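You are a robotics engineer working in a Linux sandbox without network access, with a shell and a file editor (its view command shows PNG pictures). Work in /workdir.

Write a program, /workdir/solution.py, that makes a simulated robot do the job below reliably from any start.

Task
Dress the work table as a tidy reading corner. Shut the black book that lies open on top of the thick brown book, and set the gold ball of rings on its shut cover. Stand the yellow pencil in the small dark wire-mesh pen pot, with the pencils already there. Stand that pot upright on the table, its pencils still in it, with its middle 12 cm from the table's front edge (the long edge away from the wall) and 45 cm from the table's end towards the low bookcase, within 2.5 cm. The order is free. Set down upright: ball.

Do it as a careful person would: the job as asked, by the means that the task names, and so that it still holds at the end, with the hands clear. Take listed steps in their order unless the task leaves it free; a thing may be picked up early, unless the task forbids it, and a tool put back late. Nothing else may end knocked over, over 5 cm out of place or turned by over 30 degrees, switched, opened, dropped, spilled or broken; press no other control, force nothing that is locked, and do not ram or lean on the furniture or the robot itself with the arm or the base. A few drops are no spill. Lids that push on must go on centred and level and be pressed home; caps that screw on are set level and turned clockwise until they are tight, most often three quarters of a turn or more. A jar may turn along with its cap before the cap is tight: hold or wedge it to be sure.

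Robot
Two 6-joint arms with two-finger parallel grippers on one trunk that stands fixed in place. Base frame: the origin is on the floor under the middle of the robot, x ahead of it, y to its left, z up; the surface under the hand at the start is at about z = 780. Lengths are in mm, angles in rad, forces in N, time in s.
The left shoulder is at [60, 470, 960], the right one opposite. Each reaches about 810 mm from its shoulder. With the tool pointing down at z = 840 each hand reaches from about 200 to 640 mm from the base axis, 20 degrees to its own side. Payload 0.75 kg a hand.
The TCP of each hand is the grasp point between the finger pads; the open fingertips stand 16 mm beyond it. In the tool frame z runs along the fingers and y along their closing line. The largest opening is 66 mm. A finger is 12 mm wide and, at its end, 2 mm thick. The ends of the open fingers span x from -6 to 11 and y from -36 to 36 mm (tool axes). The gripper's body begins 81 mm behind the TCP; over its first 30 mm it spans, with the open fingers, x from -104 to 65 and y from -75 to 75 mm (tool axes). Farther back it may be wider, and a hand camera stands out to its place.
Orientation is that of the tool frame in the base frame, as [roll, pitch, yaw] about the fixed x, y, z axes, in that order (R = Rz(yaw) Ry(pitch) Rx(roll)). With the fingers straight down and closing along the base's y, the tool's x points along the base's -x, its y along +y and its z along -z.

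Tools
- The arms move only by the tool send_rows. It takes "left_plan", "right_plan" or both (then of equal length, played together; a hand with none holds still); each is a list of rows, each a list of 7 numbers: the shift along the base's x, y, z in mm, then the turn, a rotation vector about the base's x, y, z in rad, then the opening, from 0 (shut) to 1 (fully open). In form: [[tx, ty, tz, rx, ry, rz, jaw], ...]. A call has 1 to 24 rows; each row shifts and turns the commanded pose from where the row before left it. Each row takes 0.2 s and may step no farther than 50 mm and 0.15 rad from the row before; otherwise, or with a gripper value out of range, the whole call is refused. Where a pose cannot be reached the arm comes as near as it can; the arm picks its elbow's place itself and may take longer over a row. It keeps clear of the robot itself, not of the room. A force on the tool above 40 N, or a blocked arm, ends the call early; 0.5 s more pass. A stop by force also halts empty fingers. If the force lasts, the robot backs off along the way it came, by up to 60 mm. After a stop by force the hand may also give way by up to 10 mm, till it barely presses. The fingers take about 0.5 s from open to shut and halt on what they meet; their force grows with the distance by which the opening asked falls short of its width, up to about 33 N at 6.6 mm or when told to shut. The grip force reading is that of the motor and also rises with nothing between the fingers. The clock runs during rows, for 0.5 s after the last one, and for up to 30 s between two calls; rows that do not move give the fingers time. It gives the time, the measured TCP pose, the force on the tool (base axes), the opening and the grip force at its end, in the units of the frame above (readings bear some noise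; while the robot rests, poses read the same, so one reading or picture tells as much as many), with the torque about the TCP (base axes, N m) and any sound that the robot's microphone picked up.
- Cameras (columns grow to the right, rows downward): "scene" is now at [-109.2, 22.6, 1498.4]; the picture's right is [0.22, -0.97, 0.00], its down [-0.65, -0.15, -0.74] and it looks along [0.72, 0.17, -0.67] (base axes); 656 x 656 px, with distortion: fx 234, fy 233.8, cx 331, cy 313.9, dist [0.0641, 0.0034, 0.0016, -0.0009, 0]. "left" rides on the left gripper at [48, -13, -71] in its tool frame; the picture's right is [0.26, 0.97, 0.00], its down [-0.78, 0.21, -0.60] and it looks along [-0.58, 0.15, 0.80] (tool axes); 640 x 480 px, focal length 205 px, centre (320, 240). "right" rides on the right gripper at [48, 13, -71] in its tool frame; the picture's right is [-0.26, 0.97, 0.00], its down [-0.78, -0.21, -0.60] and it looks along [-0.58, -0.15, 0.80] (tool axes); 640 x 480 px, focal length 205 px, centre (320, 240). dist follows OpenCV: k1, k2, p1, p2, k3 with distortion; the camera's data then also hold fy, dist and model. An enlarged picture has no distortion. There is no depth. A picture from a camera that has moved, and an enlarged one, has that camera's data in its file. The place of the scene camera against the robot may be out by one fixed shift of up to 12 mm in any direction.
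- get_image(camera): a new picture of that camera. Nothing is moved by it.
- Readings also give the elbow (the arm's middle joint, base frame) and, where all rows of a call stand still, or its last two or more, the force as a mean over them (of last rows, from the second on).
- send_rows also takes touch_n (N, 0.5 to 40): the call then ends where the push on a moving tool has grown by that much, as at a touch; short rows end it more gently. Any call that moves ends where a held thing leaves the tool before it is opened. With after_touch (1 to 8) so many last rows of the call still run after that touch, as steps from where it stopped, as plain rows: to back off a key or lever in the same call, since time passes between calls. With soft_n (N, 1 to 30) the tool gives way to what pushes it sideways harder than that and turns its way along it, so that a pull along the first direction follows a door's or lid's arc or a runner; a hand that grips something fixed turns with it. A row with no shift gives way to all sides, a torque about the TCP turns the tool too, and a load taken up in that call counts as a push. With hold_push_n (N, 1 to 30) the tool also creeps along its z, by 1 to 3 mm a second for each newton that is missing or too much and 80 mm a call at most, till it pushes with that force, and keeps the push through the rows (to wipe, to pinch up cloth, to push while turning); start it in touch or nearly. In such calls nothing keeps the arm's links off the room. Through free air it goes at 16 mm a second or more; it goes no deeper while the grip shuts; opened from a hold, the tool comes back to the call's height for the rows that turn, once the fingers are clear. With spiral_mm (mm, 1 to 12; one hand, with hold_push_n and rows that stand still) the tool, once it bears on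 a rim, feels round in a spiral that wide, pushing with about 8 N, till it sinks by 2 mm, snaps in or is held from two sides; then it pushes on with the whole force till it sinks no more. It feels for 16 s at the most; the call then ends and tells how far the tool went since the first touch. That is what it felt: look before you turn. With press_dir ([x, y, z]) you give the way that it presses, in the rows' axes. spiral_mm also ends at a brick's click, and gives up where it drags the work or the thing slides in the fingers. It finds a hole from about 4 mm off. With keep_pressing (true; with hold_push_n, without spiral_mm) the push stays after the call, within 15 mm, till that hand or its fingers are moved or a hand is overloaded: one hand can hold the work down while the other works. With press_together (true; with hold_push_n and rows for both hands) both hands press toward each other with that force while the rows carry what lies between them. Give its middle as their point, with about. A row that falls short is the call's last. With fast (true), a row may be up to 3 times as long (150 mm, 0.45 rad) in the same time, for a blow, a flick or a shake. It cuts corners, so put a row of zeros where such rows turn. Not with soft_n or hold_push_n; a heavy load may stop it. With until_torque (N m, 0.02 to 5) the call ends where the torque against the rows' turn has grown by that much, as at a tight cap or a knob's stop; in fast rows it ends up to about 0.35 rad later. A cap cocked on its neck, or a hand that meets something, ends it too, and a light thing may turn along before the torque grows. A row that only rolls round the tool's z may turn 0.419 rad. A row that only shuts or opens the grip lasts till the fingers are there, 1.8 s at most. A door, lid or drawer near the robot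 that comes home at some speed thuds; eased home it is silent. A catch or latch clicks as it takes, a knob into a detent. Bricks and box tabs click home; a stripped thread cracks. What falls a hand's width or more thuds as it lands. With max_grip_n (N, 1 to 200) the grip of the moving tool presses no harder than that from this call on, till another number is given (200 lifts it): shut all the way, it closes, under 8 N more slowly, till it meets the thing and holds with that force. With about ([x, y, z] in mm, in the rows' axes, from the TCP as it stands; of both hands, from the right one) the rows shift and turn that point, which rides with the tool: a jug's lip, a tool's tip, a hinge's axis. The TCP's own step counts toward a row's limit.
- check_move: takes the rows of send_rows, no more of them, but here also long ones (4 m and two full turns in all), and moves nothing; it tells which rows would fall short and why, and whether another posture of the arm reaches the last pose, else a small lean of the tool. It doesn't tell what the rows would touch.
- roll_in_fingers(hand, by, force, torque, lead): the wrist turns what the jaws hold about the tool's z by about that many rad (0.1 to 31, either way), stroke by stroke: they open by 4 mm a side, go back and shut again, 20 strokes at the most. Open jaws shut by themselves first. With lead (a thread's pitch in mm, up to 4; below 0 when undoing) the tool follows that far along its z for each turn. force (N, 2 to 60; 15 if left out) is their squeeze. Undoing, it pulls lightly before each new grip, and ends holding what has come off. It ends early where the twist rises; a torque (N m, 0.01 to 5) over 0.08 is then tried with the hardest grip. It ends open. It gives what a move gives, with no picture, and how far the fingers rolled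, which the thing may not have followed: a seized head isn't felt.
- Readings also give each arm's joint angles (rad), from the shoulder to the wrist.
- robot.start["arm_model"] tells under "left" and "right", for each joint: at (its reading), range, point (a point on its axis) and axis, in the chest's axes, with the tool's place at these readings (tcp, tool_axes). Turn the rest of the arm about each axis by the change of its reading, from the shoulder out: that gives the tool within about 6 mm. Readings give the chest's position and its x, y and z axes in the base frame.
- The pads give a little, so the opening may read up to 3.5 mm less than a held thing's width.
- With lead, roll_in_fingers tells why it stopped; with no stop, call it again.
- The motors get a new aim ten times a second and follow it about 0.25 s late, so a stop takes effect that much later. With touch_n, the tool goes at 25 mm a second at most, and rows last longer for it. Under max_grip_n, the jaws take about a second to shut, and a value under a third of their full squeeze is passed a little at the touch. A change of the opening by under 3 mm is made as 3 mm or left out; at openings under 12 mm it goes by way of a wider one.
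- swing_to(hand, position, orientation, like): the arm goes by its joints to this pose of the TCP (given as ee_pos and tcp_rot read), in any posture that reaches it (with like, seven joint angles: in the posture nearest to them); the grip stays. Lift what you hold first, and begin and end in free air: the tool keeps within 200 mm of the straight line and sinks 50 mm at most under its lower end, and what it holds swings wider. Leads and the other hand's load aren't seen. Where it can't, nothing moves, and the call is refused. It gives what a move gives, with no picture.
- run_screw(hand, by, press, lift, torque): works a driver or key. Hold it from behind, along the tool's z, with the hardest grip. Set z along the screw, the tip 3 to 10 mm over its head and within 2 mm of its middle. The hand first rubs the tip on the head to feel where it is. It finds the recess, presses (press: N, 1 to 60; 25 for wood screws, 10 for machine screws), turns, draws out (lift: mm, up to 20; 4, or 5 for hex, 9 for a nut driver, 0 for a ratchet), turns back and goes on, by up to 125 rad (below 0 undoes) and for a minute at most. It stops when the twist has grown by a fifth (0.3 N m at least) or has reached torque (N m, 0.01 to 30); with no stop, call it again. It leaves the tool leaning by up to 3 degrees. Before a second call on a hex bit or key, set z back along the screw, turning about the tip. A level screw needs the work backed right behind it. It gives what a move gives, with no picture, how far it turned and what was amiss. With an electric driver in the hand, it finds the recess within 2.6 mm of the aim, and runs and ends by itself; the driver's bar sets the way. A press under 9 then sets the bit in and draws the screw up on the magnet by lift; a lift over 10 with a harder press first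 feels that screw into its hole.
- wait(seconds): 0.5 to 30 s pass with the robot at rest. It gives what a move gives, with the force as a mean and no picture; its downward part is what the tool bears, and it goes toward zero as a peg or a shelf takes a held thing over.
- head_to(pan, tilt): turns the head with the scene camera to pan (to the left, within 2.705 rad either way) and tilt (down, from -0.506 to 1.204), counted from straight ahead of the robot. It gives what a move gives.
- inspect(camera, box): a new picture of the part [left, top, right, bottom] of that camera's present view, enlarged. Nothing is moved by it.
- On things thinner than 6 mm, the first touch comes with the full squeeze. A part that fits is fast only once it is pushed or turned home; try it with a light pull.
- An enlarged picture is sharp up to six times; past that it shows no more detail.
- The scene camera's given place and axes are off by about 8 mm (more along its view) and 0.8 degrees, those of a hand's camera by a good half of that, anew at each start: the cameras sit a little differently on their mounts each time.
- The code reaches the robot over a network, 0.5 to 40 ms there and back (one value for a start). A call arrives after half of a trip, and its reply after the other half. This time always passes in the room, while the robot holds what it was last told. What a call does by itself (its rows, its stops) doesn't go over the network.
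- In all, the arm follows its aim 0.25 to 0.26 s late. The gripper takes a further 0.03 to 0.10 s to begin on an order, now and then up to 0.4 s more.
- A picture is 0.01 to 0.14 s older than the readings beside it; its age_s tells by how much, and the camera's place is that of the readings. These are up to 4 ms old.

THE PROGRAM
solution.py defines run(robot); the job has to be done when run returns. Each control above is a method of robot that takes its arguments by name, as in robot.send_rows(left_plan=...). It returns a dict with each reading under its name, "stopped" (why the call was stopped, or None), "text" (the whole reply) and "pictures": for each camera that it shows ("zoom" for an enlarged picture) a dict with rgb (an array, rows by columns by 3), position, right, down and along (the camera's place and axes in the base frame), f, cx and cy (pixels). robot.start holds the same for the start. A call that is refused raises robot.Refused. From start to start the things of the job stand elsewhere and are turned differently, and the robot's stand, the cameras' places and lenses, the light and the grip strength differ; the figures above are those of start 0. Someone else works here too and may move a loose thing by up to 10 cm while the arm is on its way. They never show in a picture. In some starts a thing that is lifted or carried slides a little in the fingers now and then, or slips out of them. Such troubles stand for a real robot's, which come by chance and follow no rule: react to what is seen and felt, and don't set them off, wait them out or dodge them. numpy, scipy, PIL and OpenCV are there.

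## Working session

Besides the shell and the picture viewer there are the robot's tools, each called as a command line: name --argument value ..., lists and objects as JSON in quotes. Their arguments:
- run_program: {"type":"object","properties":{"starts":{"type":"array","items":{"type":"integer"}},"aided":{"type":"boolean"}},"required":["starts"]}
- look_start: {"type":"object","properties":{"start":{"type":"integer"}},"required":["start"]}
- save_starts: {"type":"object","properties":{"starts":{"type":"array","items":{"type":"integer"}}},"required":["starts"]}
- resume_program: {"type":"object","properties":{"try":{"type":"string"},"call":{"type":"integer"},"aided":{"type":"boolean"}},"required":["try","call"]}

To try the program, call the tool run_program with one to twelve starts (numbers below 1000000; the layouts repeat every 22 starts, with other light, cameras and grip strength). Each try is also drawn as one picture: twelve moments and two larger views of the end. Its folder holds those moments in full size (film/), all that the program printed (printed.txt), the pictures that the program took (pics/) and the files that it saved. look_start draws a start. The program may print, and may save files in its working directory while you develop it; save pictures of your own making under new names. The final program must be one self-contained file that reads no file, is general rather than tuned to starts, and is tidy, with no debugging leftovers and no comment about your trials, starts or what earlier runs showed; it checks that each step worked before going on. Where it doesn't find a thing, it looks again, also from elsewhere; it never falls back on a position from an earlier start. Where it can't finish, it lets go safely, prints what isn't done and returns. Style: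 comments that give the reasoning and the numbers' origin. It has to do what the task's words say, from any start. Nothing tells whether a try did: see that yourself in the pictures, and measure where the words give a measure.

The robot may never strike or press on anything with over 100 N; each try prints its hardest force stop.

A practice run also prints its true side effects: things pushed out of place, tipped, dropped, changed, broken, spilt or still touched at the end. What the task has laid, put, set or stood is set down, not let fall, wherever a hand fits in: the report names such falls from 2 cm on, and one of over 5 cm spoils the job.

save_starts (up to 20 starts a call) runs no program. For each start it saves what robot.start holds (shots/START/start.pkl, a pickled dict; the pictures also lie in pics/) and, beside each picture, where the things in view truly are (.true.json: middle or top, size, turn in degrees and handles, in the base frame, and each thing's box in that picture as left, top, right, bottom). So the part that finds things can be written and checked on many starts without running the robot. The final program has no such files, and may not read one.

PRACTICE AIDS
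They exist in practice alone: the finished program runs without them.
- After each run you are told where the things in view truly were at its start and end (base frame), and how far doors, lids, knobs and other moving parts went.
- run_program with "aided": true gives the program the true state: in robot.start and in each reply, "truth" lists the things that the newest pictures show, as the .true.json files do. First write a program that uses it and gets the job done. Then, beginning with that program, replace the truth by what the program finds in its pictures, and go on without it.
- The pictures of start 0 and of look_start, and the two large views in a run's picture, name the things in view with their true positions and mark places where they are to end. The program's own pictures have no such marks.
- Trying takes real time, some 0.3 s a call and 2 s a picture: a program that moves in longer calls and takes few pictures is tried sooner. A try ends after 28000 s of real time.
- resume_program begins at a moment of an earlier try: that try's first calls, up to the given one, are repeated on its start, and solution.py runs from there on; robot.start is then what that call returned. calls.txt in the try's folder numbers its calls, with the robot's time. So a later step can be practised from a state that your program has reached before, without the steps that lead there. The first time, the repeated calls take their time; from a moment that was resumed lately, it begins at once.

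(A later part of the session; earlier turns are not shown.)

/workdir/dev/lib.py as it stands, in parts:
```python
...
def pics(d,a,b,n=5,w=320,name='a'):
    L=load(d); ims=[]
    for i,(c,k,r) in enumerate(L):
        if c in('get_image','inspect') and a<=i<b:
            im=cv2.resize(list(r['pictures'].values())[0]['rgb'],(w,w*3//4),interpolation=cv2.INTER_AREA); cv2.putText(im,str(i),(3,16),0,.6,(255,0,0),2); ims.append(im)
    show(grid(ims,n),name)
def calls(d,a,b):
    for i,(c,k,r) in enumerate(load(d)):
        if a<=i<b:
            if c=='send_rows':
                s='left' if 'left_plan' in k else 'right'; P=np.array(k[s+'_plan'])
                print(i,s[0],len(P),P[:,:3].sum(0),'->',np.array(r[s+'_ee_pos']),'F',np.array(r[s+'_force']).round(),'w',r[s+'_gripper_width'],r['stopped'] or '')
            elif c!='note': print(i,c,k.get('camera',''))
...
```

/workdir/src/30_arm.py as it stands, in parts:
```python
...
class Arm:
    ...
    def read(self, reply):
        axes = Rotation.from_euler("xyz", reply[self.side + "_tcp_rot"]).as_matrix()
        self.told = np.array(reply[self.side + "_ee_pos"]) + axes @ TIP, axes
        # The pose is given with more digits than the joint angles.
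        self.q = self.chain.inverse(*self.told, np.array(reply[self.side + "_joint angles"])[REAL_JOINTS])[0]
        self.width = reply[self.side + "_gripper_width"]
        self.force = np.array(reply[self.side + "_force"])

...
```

run_program --starts '[49,23,26,28,29]'

```text
start 49: the program ran to its end; ended at 319 s after 212 calls; force stops 0; side effects: none; picture: runs/021_start49/film.png
truly, at the start (base frame, mm): pencil middle [537.0, 259.0, 786.0], turned 55.0 degrees; pen pot middle [530.0, 100.0, 829.0], turned -90.0 degrees; cover of marsh and meadowsweet middle [348.0, -101.0, 852.0], turned to 169.5 degrees (shut 0.0, open 185.0); ring ball ornament middle [277.0, -237.0, 829.0], turned 129.0 degrees; book middle [479.0, -101.0, 825.0], turned -90.0 degrees; work table top top [616.0, -50.0, 780.0], turned -90.0 degrees; outer swivel ring middle [277.0, -237.0, 829.0], turned to 0.4 degrees (shut 0.0, open 360.0); middle swivel ring middle [277.0, -237.0, 829.0], turned to 0.0 degrees (shut 0.0, open 360.0); inner swivel ring middle [277.0, -237.0, 829.0], turned to 0.4 degrees (shut 0.0, open 360.0); pages of marsh and meadowsweet middle [477.0, -101.0, 833.0], turned to -0.0 degrees (shut 0.0, open 180.0); cover of the far side of the moor middle [474.0, -100.0, 819.0], turned to -0.0 degrees (shut 0.0, open 185.0); pages of the far side of the moor middle [468.0, -100.0, 809.0], turned to -0.0 degrees (shut 0.0, open 180.0); pencil middle [520.0, 84.0, 857.0], turned -91.0 degrees; pencil middle [533.0, 83.0, 856.0], turned -99.0 degrees; book middle [470.0, -100.0, 790.0], turned -90.0 degrees
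truly, at the end (base frame, mm): pencil middle [342.0, 193.0, 870.0], turned 108.0 degrees; pen pot middle [323.0, 197.0, 829.0], turned -86.0 degrees; cover of marsh and meadowsweet middle [483.0, -92.0, 837.0], turned to -0.0 degrees (shut 0.0, open 185.0); ring ball ornament middle [480.0, -91.0, 887.0], turned 127.0 degrees; book middle [480.0, -92.0, 825.0], turned -92.0 degrees; work table top top [616.0, -50.0, 780.0], turned -90.0 degrees; spray bottle trigger middle [543.0, -709.0, 1005.0], turned to -0.0 degrees (shut 0.0, open 20.0); spray bottle middle [530.0, -675.0, 915.0], turned 110.0 degrees; sponge middle [520.0, -525.0, 796.0]; pencil middle [315.0, 181.0, 856.0], turned -87.0 degrees; pencil middle [328.0, 181.0, 856.0], turned -94.0 degrees; rubber stamp middle [605.0, -415.0, 819.0], turned -78.0 degrees; microfibre cloth middle [609.0, 445.0, 783.0], its own corners [[453.0, 634.0, 783.0], [426.0, 309.0, 786.0], [748.0, 272.0, 783.0], [774.0, 596.0, 789.0]], 100% lying open
truly, parts that move: cover of marsh and meadowsweet turns from 0 (shut) to 185 (open) degrees: 169.5 at the start, -0 to 169.5 on the way, -0 at the end; outer swivel ring turns from 0 (shut) to 360 (open) degrees: 0.4 at the start, 0.4 to 0.4 on the way, 0.4 at the end; middle swivel ring turns from 0 (shut) to 360 (open) degrees: 0 at the start, 0 to 0 on the way, -0 at the end; inner swivel ring turns from 0 (shut) to 360 (open) degrees: 0.4 at the start, 0.4 to 0.4 on the way, 0.4 at the end; pages of marsh and meadowsweet turns from 0 (shut) to 180 (open) degrees: -0 at the start, -0 to -0 on the way, -0 at the end; cover of the far side of the moor turns from 0 (shut) to 185 (open) degrees: -0 at the start, -0 to -0 on the way, -0 at the end; pages of the far side of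 the moor turns from 0 (shut) to 180 (open) degrees: -0 at the start, -0 to -0 on the way, -0 at the end; spray bottle trigger turns from 0 (shut) to 20 (open) degrees: -0 at the start, -0 to -0 on the way, -0 at the end
The reading corner is dressed.

start 23: the program ran to its end; ended at 317 s after 212 calls; force stops 0; side effects: none; picture: runs/021_start23/film.png
truly, at the start (base frame, mm): pencil middle [548.0, 180.0, 784.0], turned -90.0 degrees; pen pot middle [530.0, 50.0, 829.0], turned -90.0 degrees; cover of marsh and meadowsweet middle [351.0, -151.0, 864.0], turned to 158.9 degrees (shut 0.0, open 185.0); ring ball ornament middle [306.0, -109.0, 828.0], turned -1.0 degrees; book middle [479.0, -151.0, 825.0], turned -90.0 degrees; work table top top [616.0, -100.0, 780.0], turned -90.0 degrees; middle swivel ring middle [306.0, -109.0, 828.0], turned to -0.0 degrees (shut 0.0, open 360.0); outer swivel ring middle [306.0, -109.0, 828.0], turned to -0.0 degrees (shut 0.0, open 360.0); inner swivel ring middle [306.0, -109.0, 828.0], turned to -0.0 degrees (shut 0.0, open 360.0); pages of marsh and meadowsweet middle [477.0, -151.0, 833.0], turned to -0.0 degrees (shut 0.0, open 180.0); cover of the far side of the moor middle [474.0, -150.0, 819.0], turned to -0.0 degrees (shut 0.0, open 185.0); pages of the far side of the moor middle [468.0, -150.0, 809.0], turned to -0.0 degrees (shut 0.0, open 180.0); book middle [470.0, -150.0, 790.0], turned -90.0 degrees; pencil middle [520.0, 34.0, 857.0], turned -91.0 degrees; pencil middle [533.0, 33.0, 856.0], turned -99.0 degrees; loan card middle [530.0, -360.0, 781.0], turned -96.0 degrees
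truly, at the end (base frame, mm): pencil middle [308.0, 134.0, 856.0], turned 86.0 degrees; pen pot middle [321.0, 149.0, 829.0], turned -92.0 degrees; cover of marsh and meadowsweet middle [483.0, -151.0, 837.0], turned to -0.0 degrees (shut 0.0, open 185.0); ring ball ornament middle [480.0, -152.0, 887.0], turned 0.0 degrees; book middle [479.0, -151.0, 825.0], turned -90.0 degrees; work table top top [616.0, -100.0, 780.0], turned -90.0 degrees; sponge middle [520.0, -575.0, 796.0]; spray bottle middle [530.0, -725.0, 915.0], turned 110.0 degrees; loan card middle [530.0, -360.0, 781.0], turned -96.0 degrees; rubber stamp middle [605.0, -465.0, 819.0], turned -78.0 degrees; pencil middle [316.0, 133.0, 856.0], turned -95.0 degrees; middle swivel ring middle [480.0, -152.0, 887.0], turned to 0.0 degrees (shut 0.0, open 360.0); outer swivel ring middle [480.0, -152.0, 887.0], turned to 0.0 degrees (shut 0.0, open 360.0); inner swivel ring middle [480.0, -152.0, 887.0], turned to 0.0 degrees (shut 0.0, open 360.0); pencil middle [326.0, 131.0, 856.0], turned -99.0 degrees
truly, parts that move: cover of marsh and meadowsweet turns from 0 (shut) to 185 (open) degrees: 158.9 at the start, -0 to 158.9 on the way, -0 at the end; middle swivel ring turns from 0 (shut) to 360 (open) degrees: -0 at the start, -0 to -0 on the way, 0 at the end; outer swivel ring turns from 0 (shut) to 360 (open) degrees: -0 at the start, -0 to -0 on the way, 0 at the end; inner swivel ring turns from 0 (shut) to 360 (open) degrees: -0 at the start, -0 to -0 on the way, 0 at the end; pages of marsh and meadowsweet turns from 0 (shut) to 180 (open) degrees: -0 at the start, -0 to -0 on the way, -0 at the end; cover of the far side of the moor turns from 0 (shut) to 185 (open) degrees: -0 at the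 start, -0 to -0 on the way, -0 at the end; pages of the far side of the moor turns from 0 (shut) to 180 (open) degrees: -0 at the start, -0 to -0 on the way, -0 at the end; lamp shade turns from 0 (shut) to 55 (open) degrees: -0 at the start, -0 to -0 on the way, -0 at the end
The reading corner is dressed.

start 26: the program ran to its end; ended at 306 s after 216 calls; force stops 0; side effects: none; picture: runs/021_start26/film.png
truly, at the start (base frame, mm): pencil middle [531.0, 127.0, 784.0], turned -146.0 degrees; pen pot middle [530.0, 0.0, 829.0], turned -90.0 degrees; cover of marsh and meadowsweet middle [349.0, -202.0, 856.0], turned to 165.9 degrees (shut 0.0, open 185.0); ring ball ornament middle [263.0, -279.0, 829.0], turned 167.0 degrees; book middle [479.0, -201.0, 825.0], turned -90.0 degrees; work table top top [616.0, -150.0, 780.0], turned -90.0 degrees; outer swivel ring middle [263.0, -279.0, 829.0], turned to -0.0 degrees (shut 0.0, open 360.0); middle swivel ring middle [263.0, -279.0, 829.0], turned to -0.0 degrees (shut 0.0, open 360.0); inner swivel ring middle [263.0, -279.0, 829.0], turned to -0.0 degrees (shut 0.0, open 360.0); pages of marsh and meadowsweet middle [477.0, -201.0, 833.0], turned to -0.0 degrees (shut 0.0, open 180.0); cover of the far side of the moor middle [474.0, -200.0, 819.0], turned to -0.0 degrees (shut 0.0, open 185.0); pages of the far side of the moor middle [468.0, -200.0, 809.0], turned to -0.0 degrees (shut 0.0, open 180.0); pencil middle [520.0, -16.0, 857.0], turned -91.0 degrees; book middle [470.0, -200.0, 790.0], turned -90.0 degrees; pencil middle [533.0, -17.0, 856.0], turned -99.0 degrees; loan card middle [530.0, -410.0, 781.0], turned -96.0 degrees
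truly, at the end (base frame, mm): pencil middle [316.0, 115.0, 858.0], turned 77.0 degrees; pen pot middle [326.0, 96.0, 829.0], turned -82.0 degrees; cover of marsh and meadowsweet middle [484.0, -198.0, 837.0], turned to -0.0 degrees (shut 0.0, open 185.0); ring ball ornament middle [478.0, -197.0, 887.0], turned 167.0 degrees; book middle [480.0, -198.0, 825.0], turned -91.0 degrees; work table top top [616.0, -150.0, 780.0], turned -90.0 degrees; sponge middle [520.0, -625.0, 796.0]; middle swivel ring middle [478.0, -197.0, 887.0], turned to 0.0 degrees (shut 0.0, open 360.0); outer swivel ring middle [478.0, -197.0, 887.0], turned to 0.0 degrees (shut 0.0, open 360.0); inner swivel ring middle [478.0, -197.0, 887.0], turned to 0.0 degrees (shut 0.0, open 360.0); loan card middle [530.0, -410.0, 781.0], turned -96.0 degrees; spray bottle middle [530.0, -775.0, 915.0], turned 110.0 degrees
truly, parts that move: cover of marsh and meadowsweet turns from 0 (shut) to 185 (open) degrees: 165.9 at the start, -0 to 165.9 on the way, -0 at the end; outer swivel ring turns from 0 (shut) to 360 (open) degrees: -0 at the start, -0 to -0 on the way, 0 at the end; middle swivel ring turns from 0 (shut) to 360 (open) degrees: -0 at the start, -0 to -0 on the way, 0 at the end; inner swivel ring turns from 0 (shut) to 360 (open) degrees: -0 at the start, -0 to -0 on the way, 0 at the end; pages of marsh and meadowsweet turns from 0 (shut) to 180 (open) degrees: -0 at the start, -0 to -0 on the way, -0 at the end; cover of the far side of the moor turns from 0 (shut) to 185 (open) degrees: -0 at the start, -0 to -0 on the way, -0 at the end; pages of the far side of the moor turns from 0 (shut) to 180 (open) degrees: -0 at the start, -0 to -0 on the way, -0 at the end; lamp shade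 turns from 0 (shut) to 55 (open) degrees: -0 at the start, -0 to -0 on the way, -0 at the end
The reading corner is dressed.

start 28: the program ran to its end; ended at 304 s after 212 calls; force stops 0; side effects: none; picture: runs/021_start28/film.png
truly, at the start (base frame, mm): pencil middle [539.0, 226.0, 784.0], turned -49.0 degrees; pen pot middle [530.0, 100.0, 829.0], turned -90.0 degrees; cover of marsh and meadowsweet middle [351.0, -101.0, 863.0], turned to 159.7 degrees (shut 0.0, open 185.0); ring ball ornament middle [297.0, -109.0, 828.0], turned -168.0 degrees; book middle [479.0, -101.0, 825.0], turned -90.0 degrees; work table top top [616.0, -50.0, 780.0], turned -90.0 degrees; middle swivel ring middle [297.0, -109.0, 828.0], turned to -0.0 degrees (shut 0.0, open 360.0); inner swivel ring middle [297.0, -109.0, 828.0], turned to -0.0 degrees (shut 0.0, open 360.0); outer swivel ring middle [297.0, -109.0, 828.0], turned to -0.0 degrees (shut 0.0, open 360.0); pencil middle [520.0, 84.0, 857.0], turned -91.0 degrees; pencil middle [533.0, 83.0, 856.0], turned -99.0 degrees; pages of marsh and meadowsweet middle [477.0, -101.0, 833.0], turned to -0.0 degrees (shut 0.0, open 180.0); cover of the far side of the moor middle [474.0, -100.0, 819.0], turned to -0.0 degrees (shut 0.0, open 185.0); pages of the far side of the moor middle [468.0, -100.0, 809.0], turned to -0.0 degrees (shut 0.0, open 180.0); book middle [470.0, -100.0, 790.0], turned -90.0 degrees
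truly, at the end (base frame, mm): pencil middle [308.0, 181.0, 857.0], turned 90.0 degrees; pen pot middle [322.0, 196.0, 829.0], turned -89.0 degrees; cover of marsh and meadowsweet middle [484.0, -97.0, 837.0], turned to -0.0 degrees (shut 0.0, open 185.0); ring ball ornament middle [481.0, -97.0, 887.0], turned -167.0 degrees; book middle [481.0, -97.0, 825.0], turned -91.0 degrees; work table top top [616.0, -50.0, 780.0], turned -90.0 degrees; spray bottle middle [530.0, -675.0, 915.0], turned 110.0 degrees; sponge middle [520.0, -525.0, 796.0]; pencil middle [315.0, 180.0, 856.0], turned -90.0 degrees; pencil middle [327.0, 179.0, 856.0], turned -96.0 degrees; rubber stamp middle [605.0, -415.0, 819.0], turned -78.0 degrees
truly, parts that move: cover of marsh and meadowsweet turns from 0 (shut) to 185 (open) degrees: 159.7 at the start, -0 to 159.7 on the way, -0 at the end; middle swivel ring turns from 0 (shut) to 360 (open) degrees: -0 at the start, -0 to -0 on the way, -0 at the end; inner swivel ring turns from 0 (shut) to 360 (open) degrees: -0 at the start, -0 to -0 on the way, -0 at the end; outer swivel ring turns from 0 (shut) to 360 (open) degrees: -0 at the start, -0 to -0 on the way, -0 at the end; pages of marsh and meadowsweet turns from 0 (shut) to 180 (open) degrees: -0 at the start, -0 to -0 on the way, -0 at the end; cover of the far side of the moor turns from 0 (shut) to 185 (open) degrees: -0 at the start, -0 to -0 on the way, -0 at the end; pages of the far side of the moor turns from 0 (shut) to 180 (open) degrees: -0 at the start, -0 to -0 on the way, -0 at the end; embosser lever turns from 0 (shut) to 34 (open) degrees: -0 at the start, -0 to -0 on the way, -0 at the end
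The reading corner is dressed.

start 29: the program ran to its end; ended at 309 s after 213 calls; force stops 0; side effects: none; picture: runs/021_start29/film.png
truly, at the start (base frame, mm): pencil middle [529.0, 148.0, 784.0], turned 177.0 degrees; pen pot middle [530.0, 0.0, 829.0], turned -90.0 degrees; cover of marsh and meadowsweet middle [350.0, -202.0, 861.0], turned to 162.1 degrees (shut 0.0, open 185.0); ring ball ornament middle [288.0, -299.0, 828.0], turned 32.0 degrees; book middle [479.0, -201.0, 825.0], turned -90.0 degrees; work table top top [616.0, -150.0, 780.0], turned -90.0 degrees; inner swivel ring middle [288.0, -299.0, 828.0], turned to -0.0 degrees (shut 0.0, open 360.0); outer swivel ring middle [288.0, -299.0, 828.0], turned to -0.0 degrees (shut 0.0, open 360.0); middle swivel ring middle [288.0, -299.0, 828.0], turned to -0.0 degrees (shut 0.0, open 360.0); pages of marsh and meadowsweet middle [477.0, -201.0, 833.0], turned to -0.0 degrees (shut 0.0, open 180.0); cover of the far side of the moor middle [474.0, -200.0, 819.0], turned to -0.0 degrees (shut 0.0, open 185.0); pages of the far side of the moor middle [468.0, -200.0, 809.0], turned to -0.0 degrees (shut 0.0, open 180.0); pencil middle [520.0, -16.0, 857.0], turned -91.0 degrees; book middle [470.0, -200.0, 790.0], turned -90.0 degrees; pencil middle [533.0, -17.0, 856.0], turned -99.0 degrees; loan card middle [530.0, -410.0, 781.0], turned -96.0 degrees
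truly, at the end (base frame, mm): pencil middle [319.0, 112.0, 857.0], turned 90.0 degrees; pen pot middle [331.0, 96.0, 829.0], turned -84.0 degrees; cover of marsh and meadowsweet middle [482.0, -201.0, 837.0], turned to -0.0 degrees (shut 0.0, open 185.0); ring ball ornament middle [477.0, -202.0, 887.0], turned 32.0 degrees; book middle [479.0, -201.0, 825.0], turned -90.0 degrees; work table top top [616.0, -150.0, 780.0], turned -90.0 degrees; sponge middle [520.0, -625.0, 796.0]; loan card middle [530.0, -410.0, 781.0], turned -96.0 degrees; middle swivel ring middle [477.0, -202.0, 887.0], turned to -0.0 degrees (shut 0.0, open 360.0); inner swivel ring middle [477.0, -202.0, 887.0], turned to -0.0 degrees (shut 0.0, open 360.0); outer swivel ring middle [477.0, -202.0, 887.0], turned to -0.0 degrees (shut 0.0, open 360.0); spray bottle middle [530.0, -775.0, 915.0], turned 110.0 degrees; rubber stamp middle [605.0, -515.0, 819.0], turned -78.0 degrees
truly, parts that move: cover of marsh and meadowsweet turns from 0 (shut) to 185 (open) degrees: 162.1 at the start, -0 to 162.1 on the way, -0 at the end; inner swivel ring turns from 0 (shut) to 360 (open) degrees: -0 at the start, -0 to -0 on the way, -0 at the end; outer swivel ring turns from 0 (shut) to 360 (open) degrees: -0 at the start, -0 to -0 on the way, -0 at the end; middle swivel ring turns from 0 (shut) to 360 (open) degrees: -0 at the start, -0 to -0 on the way, -0 at the end; pages of marsh and meadowsweet turns from 0 (shut) to 180 (open) degrees: -0 at the start, -0 to -0 on the way, -0 at the end; cover of the far side of the moor turns from 0 (shut) to 185 (open) degrees: -0 at the start, -0 to -0 on the way, -0 at the end; pages of the far side of the moor turns from 0 (shut) to 180 (open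) degrees: -0 at the start, -0 to -0 on the way, -0 at the end; spray bottle trigger turns from 0 (shut) to 20 (open) degrees: -0 at the start, -0 to -0 on the way, -0 at the end
The reading corner is dressed.
```

```bash
cd /workdir && cat runs/021_start49/dev.txt && for s in 23 26 28 29; do echo; grep -v -e "survey" -e standing_pencil runs/021_start$s/dev.txt | cut -c1-70 | tr '\n' ';'; done; cat > dev/q.py <<'E'
exec(open('/workdir/dev/lib.py').read())
calls('021_start49',126,140)
pics('021_start49',124,162,4,400)
E
python dev/q.py
```

```text
51 survey pot [207.9 -98.2] pencil [528.9 261.2 784. ] book [ 407.8 -100.6] [360.5 169.6] ball [ 271.  -236.   828.5]
51 plan_pot left [1.57, -0.2, 1.0, 0.0] 0.1
63 pot_near [0.2 0.  0. ] 0.53
64 grip 3.3
75 touch_down [ 0.7  0.3 -0.9] 0.8
86 survey pot [3.3 0. ] pencil [525.8 256.5 784. ] book [ 407.7 -100.6] [360.5 169.5] ball [ 271.  -236.   828.5]
86 plan_cover right [-1.0, 1.0, 65.0, 0.5, -0.6, 0.0] 1.6
114 survey pot [3.3 0. ] pencil [530.2 262.6 784. ] book [408.7 -89.6] [359.   0.] ball [ 270.  -254.   828.5]
114 plan_pencil left [-1.0, 128.0, 0.55, -0.0] 1.1
123 refit_pencil [-0.5  1.   0. ] 0.57
128 touch_down [ 0.9 -0.2 -0.4] 0.4
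131 touch_down [ 0.7 -0.3 -0.4] 0.6
132 grip 6.0
132 plan_standing left [-2.36, 4.0] 1.3
141 refit_pencil [  1.5 -13.3  -4. ] 0.65
141 plan_standing left [0.0, 4.0] 0.7
156 standing_pencil 0.68
156 survey pot [ 3.5 -0.4] pencil [336.  194.4 871.6] book [408.7 -89.6] [359.   0.] ball [ 270.  -254.   828.5]
162 find_ball 2 [ 270.2 -253.5  828.8] tilt 38.9 share 0.87
162 plan_ball right [1.0, 4.71, 0.4, -1.0, 0.0] 3.2
170 refit_ball [-2.7 -0.  -2.5] [ 0.  -0.3  0.1]
172 refit_ball [ 0.3 -0.1  0.5] [0.  0.2 0. ]
174 grip 9.1
183 refit_ball [ 1.4  0.4 -1.3] [-0.7 -0.5 -0.2]
188 refit_ball [-0.1 -0.2 -0.5] [-0.1  0.1  0.1]
192 touch_down [-2.4  2.2  0. ] 0.4
204 standing_pencil 0.68
210 find_ball 2 [470.9 -87.7 889. ] tilt 0.3 share 0.77
210 survey pot [ 3.5 -0.4] pencil [336.  194.4 871.6] book [407.7 -89.6] [358.3   0. ] ball [473.  -89.  887.5]

51 plan_pot left [1.31, -0.4, -1.0, 0.0] 0.5;65 pot_near [0. 0. 0.] 0.47;66 grip 4.3;77 touch_down [ 0.9 -0.9 -0.3] 0.5;89 plan_cover right [-1.0, 1.0, 80.0, 0.5, 0.0, 0.0] 0.0;117 plan_pencil left [1.0, 128.0, 0.55, -0.0] 2.0;126 refit_pencil [ 0.1 -1.5  0. ] 0.86;131 touch_down [ 1.3  0.8 -0.1] 0.4;134 touch_down [ 1.5  0.7 -0.1] 0.4;135 grip 6.0;135 plan_standing left [-2.88, 4.0] 1.5;142 refit_pencil [ 0.3 -2.2 -2.6] 0.80;142 plan_standing left [0.0, 4.0] 0.7;164 find_ball 2 [ 298.2 -112.3  826.7] tilt 0.3 share 0.74;164 plan_ball right [1.0, 4.71, 0.6, 1.0, 0.0] 2.7;172 refit_ball [-1.3  0.4 -1.2] [-0.1 -0.1  0.1];175 refit_ball [ 0.3  0.6 -0.1] [-0.  -0.1 -0.1];177 grip 9.0;184 refit_ball [ 0.2 -0.1 -0.3] [ 0.2  0.4 -0.7];188 refit_ball [ 0.4 -0.2  0.4] [-0.   0.  -0.1];193 touch_down [ 0.6  1.7 -1.7] 0.5;210 find_ball 2 [ 469.9 -156.5  885.8] tilt 0.4 share 0.75;
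51 plan_pot left [1.31, -0.6, -1.0, 0.0] 1.2;64 pot_near [ 3.  -3.6  0. ] 0.41;65 grip 6.8;79 touch_down [ 1.5 -1.3  3.7] 0.6;91 plan_cover right [-1.0, 1.0, 80.0, 0.5, 0.0, 0.0] 0.0;119 plan_pencil left [-1.0, 128.0, 0.35, -0.0] 1.1;128 refit_pencil [3.4 0.4 0. ] 0.73;133 touch_down [ 0.5 -0.8  0.1] 0.4;136 touch_down [-0.  -0.2 -0.1] 0.3;137 grip 6.0;137 plan_standing left [0.79, 4.0] 1.1;143 refit_pencil [0.1 0.6 1.5] 0.85;143 plan_standing left [0.0, 4.0] 0.7;164 find_ball 2 [ 281.9 -283.6  829.1] tilt 0.4 share 0.85;164 plan_ball right [1.0, 4.71, 0.2, -1.0, 0.0] 2.0;172 refit_ball [-1.4 -2.5 -0.8] [-0.1 -0.2  0.1];178 refit_ball [0.3 0.5 0.1] [-0.  -0.1 -0. ];181 grip 9.0;189 refit_ball [-1.3  0.3 -0.7] [-0.8 -0.6  0.2];193 refit_ball [-0.   0.4  0.3] [-0.  -0.  -0.1];197 touch_down [-0.6 -0.2 -0.4] 0.2;214 find_ball 2 [ 496.4 -202.2  887.4] tilt 0.2 share 0.81;
51 plan_pot left [1.57, -0.2, -1.0, 0.0] 0.1;67 pot_near [ 0.  -0.2  0. ] 0.40;68 grip 3.6;79 touch_down [ 1.2 -0.5  0.1] 0.4;91 plan_cover right [-1.0, 1.0, 80.0, 0.5, 0.0, 0.0] 0.0;119 plan_pencil left [1.0, 128.0, 0.35, -0.0] 2.7;127 refit_pencil [ 1.2 -1.   0. ] 0.74;131 touch_down [0.6 0.6 0.3] 0.5;134 touch_down [3.6 0.1 0.1] 0.6;135 grip 6.0;135 plan_standing left [2.36, 4.0] 1.3;141 refit_pencil [ 0.2  1.9 -7. ] 0.81;141 plan_standing left [0.0, 4.0] 0.7;161 find_ball 2 [ 290.6 -106.5  829.8] tilt 0.4 share 0.84;161 plan_ball right [1.0, 4.71, 0.2, -1.0, 0.0] 1.8;169 refit_ball [-0.2 -1.6 -0.1] [-0.1 -0.3 -0. ];172 refit_ball [0.1 0.2 0.1] [-0.  0. -0.];176 settle short [ 2.8 -0.3  1.2];177 grip 9.0;184 refit_ball [ 0.  -0.9 -0.5] [-0.9 -0.1 -0.6];188 refit_ball [ 0.2  0.5 -0.5] [ 0.1 -0.1  0. ];193 touch_down [ 0.1 -0.6 -0.1] 0.4;210 find_ball 2 [474.  -95.1 887.2] tilt 0.4 share 0.83;
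51 plan_pot left [1.31, -0.6, -1.0, 0.0] 1.2;64 pot_near [2.8 0.2 0. ] 0.43;65 grip 6.1;77 touch_down [ 3.9 -1.6  6.3] 1.1;89 plan_cover right [-1.0, 1.0, 50.0, 0.5, 0.0, 0.0] 1.1;119 plan_pencil left [-1.0, 128.0, 0.35, -0.0] 0.8;127 refit_pencil [2.  0.1 0. ] 0.77;131 touch_down [ 1.   0.5 -0.3] 0.1;134 touch_down [ 1.4  0.2 -0.3] 0.6;135 grip 5.9;135 plan_standing left [1.57, 4.0] 1.2;141 refit_pencil [0.1 2.7 0.2] 0.86;141 plan_standing left [0.0, 4.0] 0.7;163 find_ball 2 [ 279.9 -286.   827.1] tilt 0.3 share 0.79;163 plan_ball right [1.0, 4.71, 0.2, 1.0, 0.0] 1.9;171 refit_ball [ 1.4 -1.6 -0.5] [-0.1 -0.3 -0.1];173 refit_ball [-0.2  0.4  0.1] [-0.   0.  -0.1];175 grip 9.0;183 refit_ball [-2.7  0.1  1. ] [-1.6 -3.3  0.1];187 refit_ball [ 0.1 -0.2 -0.2] [0.1 0.1 0. ];194 touch_down [-0.3 -1.4 -1.4] 0.4;211 find_ball 2 [ 468.3 -188.4  883.9] tilt 0.1 share 0.76;126 l 2 [-1.8  1.  -3.9] -> [565.4 298.8 798.5] F [10. -1.  6.] w 24.2 
127 l 1 [ 1.8 -1.1  8.8] -> [565.4 298.9 798.5] F [ 6. -2.  2.] w 24.4 
128 l 3 [0. 0. 0.] -> [565.3 298.9 798.5] F [ 7. -1.  2.] w 13.5 
129 l 3 [-2.2 -0.2 -8.4] -> [565.4 299.  798.4] F [ 6. -0.  7.] w 13.5 
130 l 1 [2.3 0.3 8.3] -> [565.3 298.9 798.5] F [ 5. -1.  1.] w 13.4 
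131 l 3 [0. 0. 0.] -> [565.2 298.9 798.5] F [ 8. -1.  1.] w 6.0 
132 l 5 [ 0.2  3.4 -4.8] -> [565.5 300.4 798.2] F [-23.   2.   4.] w 5.6 
133 l 11 [-25.2 -37.9   7.3] -> [542.2 270.4 798.2] F [30. -0.  0.] w 5.5 
134 l 20 [ -3.   -4.8 187.1] -> [540.4 259.8 990.1] F [-33.   6.  -6.] w 5.5 
135 l 24 [-48.6 -50.8  75.2] -> [ 496.3  208.4 1051.9] F [26. -6.  5.] w 5.5 
136 l 24 [-75.  -18.5  33. ] -> [ 422.4  189.  1092.1] F [18. -4.  4.] w 5.5 
137 l 22 [-78.2  15.5 -13.4] -> [ 341.9  203.4 1083.8] F [14. -4.  4.] w 5.5 
138 l 2 [0. 0. 0.] -> [ 341.7  203.5 1083.5] F [13. -4.  3.] w 5.5 
139 get_image left
```

View /workdir/pics/a.png

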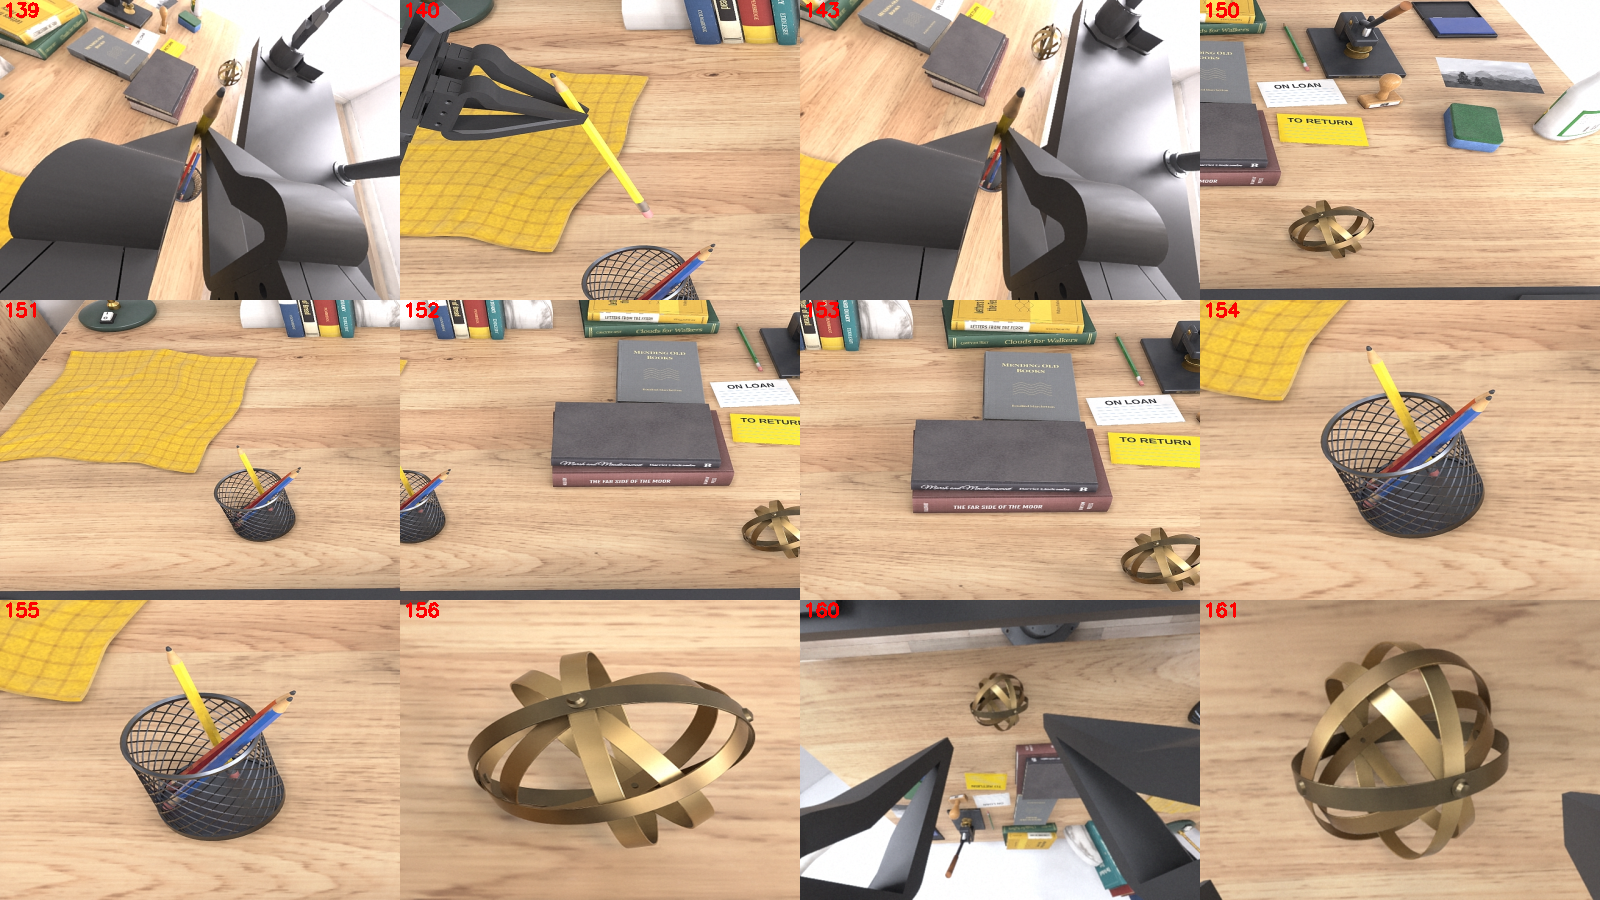

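```bash
cd /workdir && cat > dev/q.py <<'E'
exec(open('/workdir/dev/lib.py').read())
calls('021_start29',51,80)
pics('021_start29',51,86,4,400)
E
python dev/q.py; grep survey runs/021_start29/dev.txt | cut -c1-40;  grep survey runs/021_start26/dev.txt | cut -c1-40
```

```text
51 l 3 [0. 0. 0.] -> [ 303.3  500.4 1122.3] F [-1. -1. -4.] w 30.1 
52 l 24 [ 203.1 -166.4  -58.8] -> [ 501.5  335.4 1064.6] F [-15.   6.  -6.] w 30.1 
53 l 24 [  23.4 -309.7  -76.5] -> [525.8  28.3 983.7] F [-17.  20.  -4.] w 30.1 
54 l 2 [0. 0. 0.] -> [525.9  27.8 983.5] F [-16.  19.  -4.] w 30.1 
55 get_image left
56 l 4 [  5.7   6.6 -53.1] -> [530.3  31.  927.2] F [ 7. -9.  4.] w 30.1 
57 l 2 [0. 0. 0.] -> [530.4  31.4 926.7] F [ 6. -8.  3.] w 30.1 
58 get_image left
59 inspect left
60 l 3 [  3.8  -0.4 -25.6] -> [534.9  30.4 910.3] F [ 0. -3.  4.] w 30.1 
61 l 1 [-0.6  0.3 -8.7] -> [534.4  31.  900.8] F [ 0. -2.  5.] w 30.1 
62 l 5 [ -0.8  -0.9 -31.3] -> [533.3  30.5 871.3] F [ 2. -3.  5.] w 30.1 
63 inspect scene
64 l 3 [0. 0. 0.] -> [533.7  30.7 871. ] F [-7.  8.  5.] w 6.1 
65 l 7 [ 2.3 -4.  34.3] -> [533.5  30.8 877.2] F [-3.  5. -7.] w 4.9 
66 l 1 [1.3 0.  9.8] -> [535.8  30.8 882.8] F [ 14. -16.  -4.] w 4.9 
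67 l 1 [-3.6  0.   1. ] -> [534.6  31.2 882.9] F [ 18. -21.  -4.] w 4.9 
68 l 22 [-205.9   94.2    3.8] -> [329.2 122.1 907.6] F [  9. -13.  -7.] w 4.9 
69 l 2 [0. 0. 0.] -> [328.6 122.4 907.4] F [  7. -12.  -7.] w 4.9 
70 get_image left
71 l 9 [ -1.6   4.  -39.5] -> [326.3 124.6 883.4] F [-0. -1.  6.] w 4.9 
72 l 1 [ 2.5 -2.2 -2.3] -> [326.  125.9 877.5] F [-6. 10.  1.] w 4.9 
73 l 6 [ -0.9   1.6 -11.8] -> [329.8 122.9 875.6] F [-4.  0. 12.] w 4.9 
74 l 4 [-4.   2.5 -7. ] -> [329.8 124.2 874.9] F [-1.  3. 15.] w 4.9 
75 l 3 [-3.4  0.9 -6.4] -> [329.6 124.7 874.8] F [-1.  7. 22.] w 4.9 
76 l 1 [11.2 -6.8 26. ] -> [330.4 123.3 875.8] F [-6.  9.  1.] w 4.9 
77 l 3 [0. 0. 0.] -> [330.8 122.8 876.2] F [-4.  6.  3.] w 29.9 
78 l 10 [-2.2  1.9 66. ] -> [330.  127.3 930.5] F [  1.  -2. -10.] w 29.9 
79 l 4 [ 0.7  2.5 64.6] -> [331.7 127.8 994.4] F [ 2. -2. -9.] w 29.9 
51 survey pot [205.2 -95.8] pencil [516.
89 survey pot [ 7.2 -2.7] pencil [517.3 
119 survey pot [ 7.2 -2.7] pencil [517.4
157 survey pot [ 7.2 -2.5] pencil [312. 
211 survey pot [ 7.2 -2.5] pencil [312. 
51 survey pot [205.4 -96.5] pencil [546.
91 survey pot [ 2.3 -2.9] pencil [546.2 
119 survey pot [ 3.8 -2.5] pencil [546.6
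158 survey pot [ 4.3 -0.8] pencil [344.3
214 survey pot [ 4.3 -0.8] pencil [344.3
```

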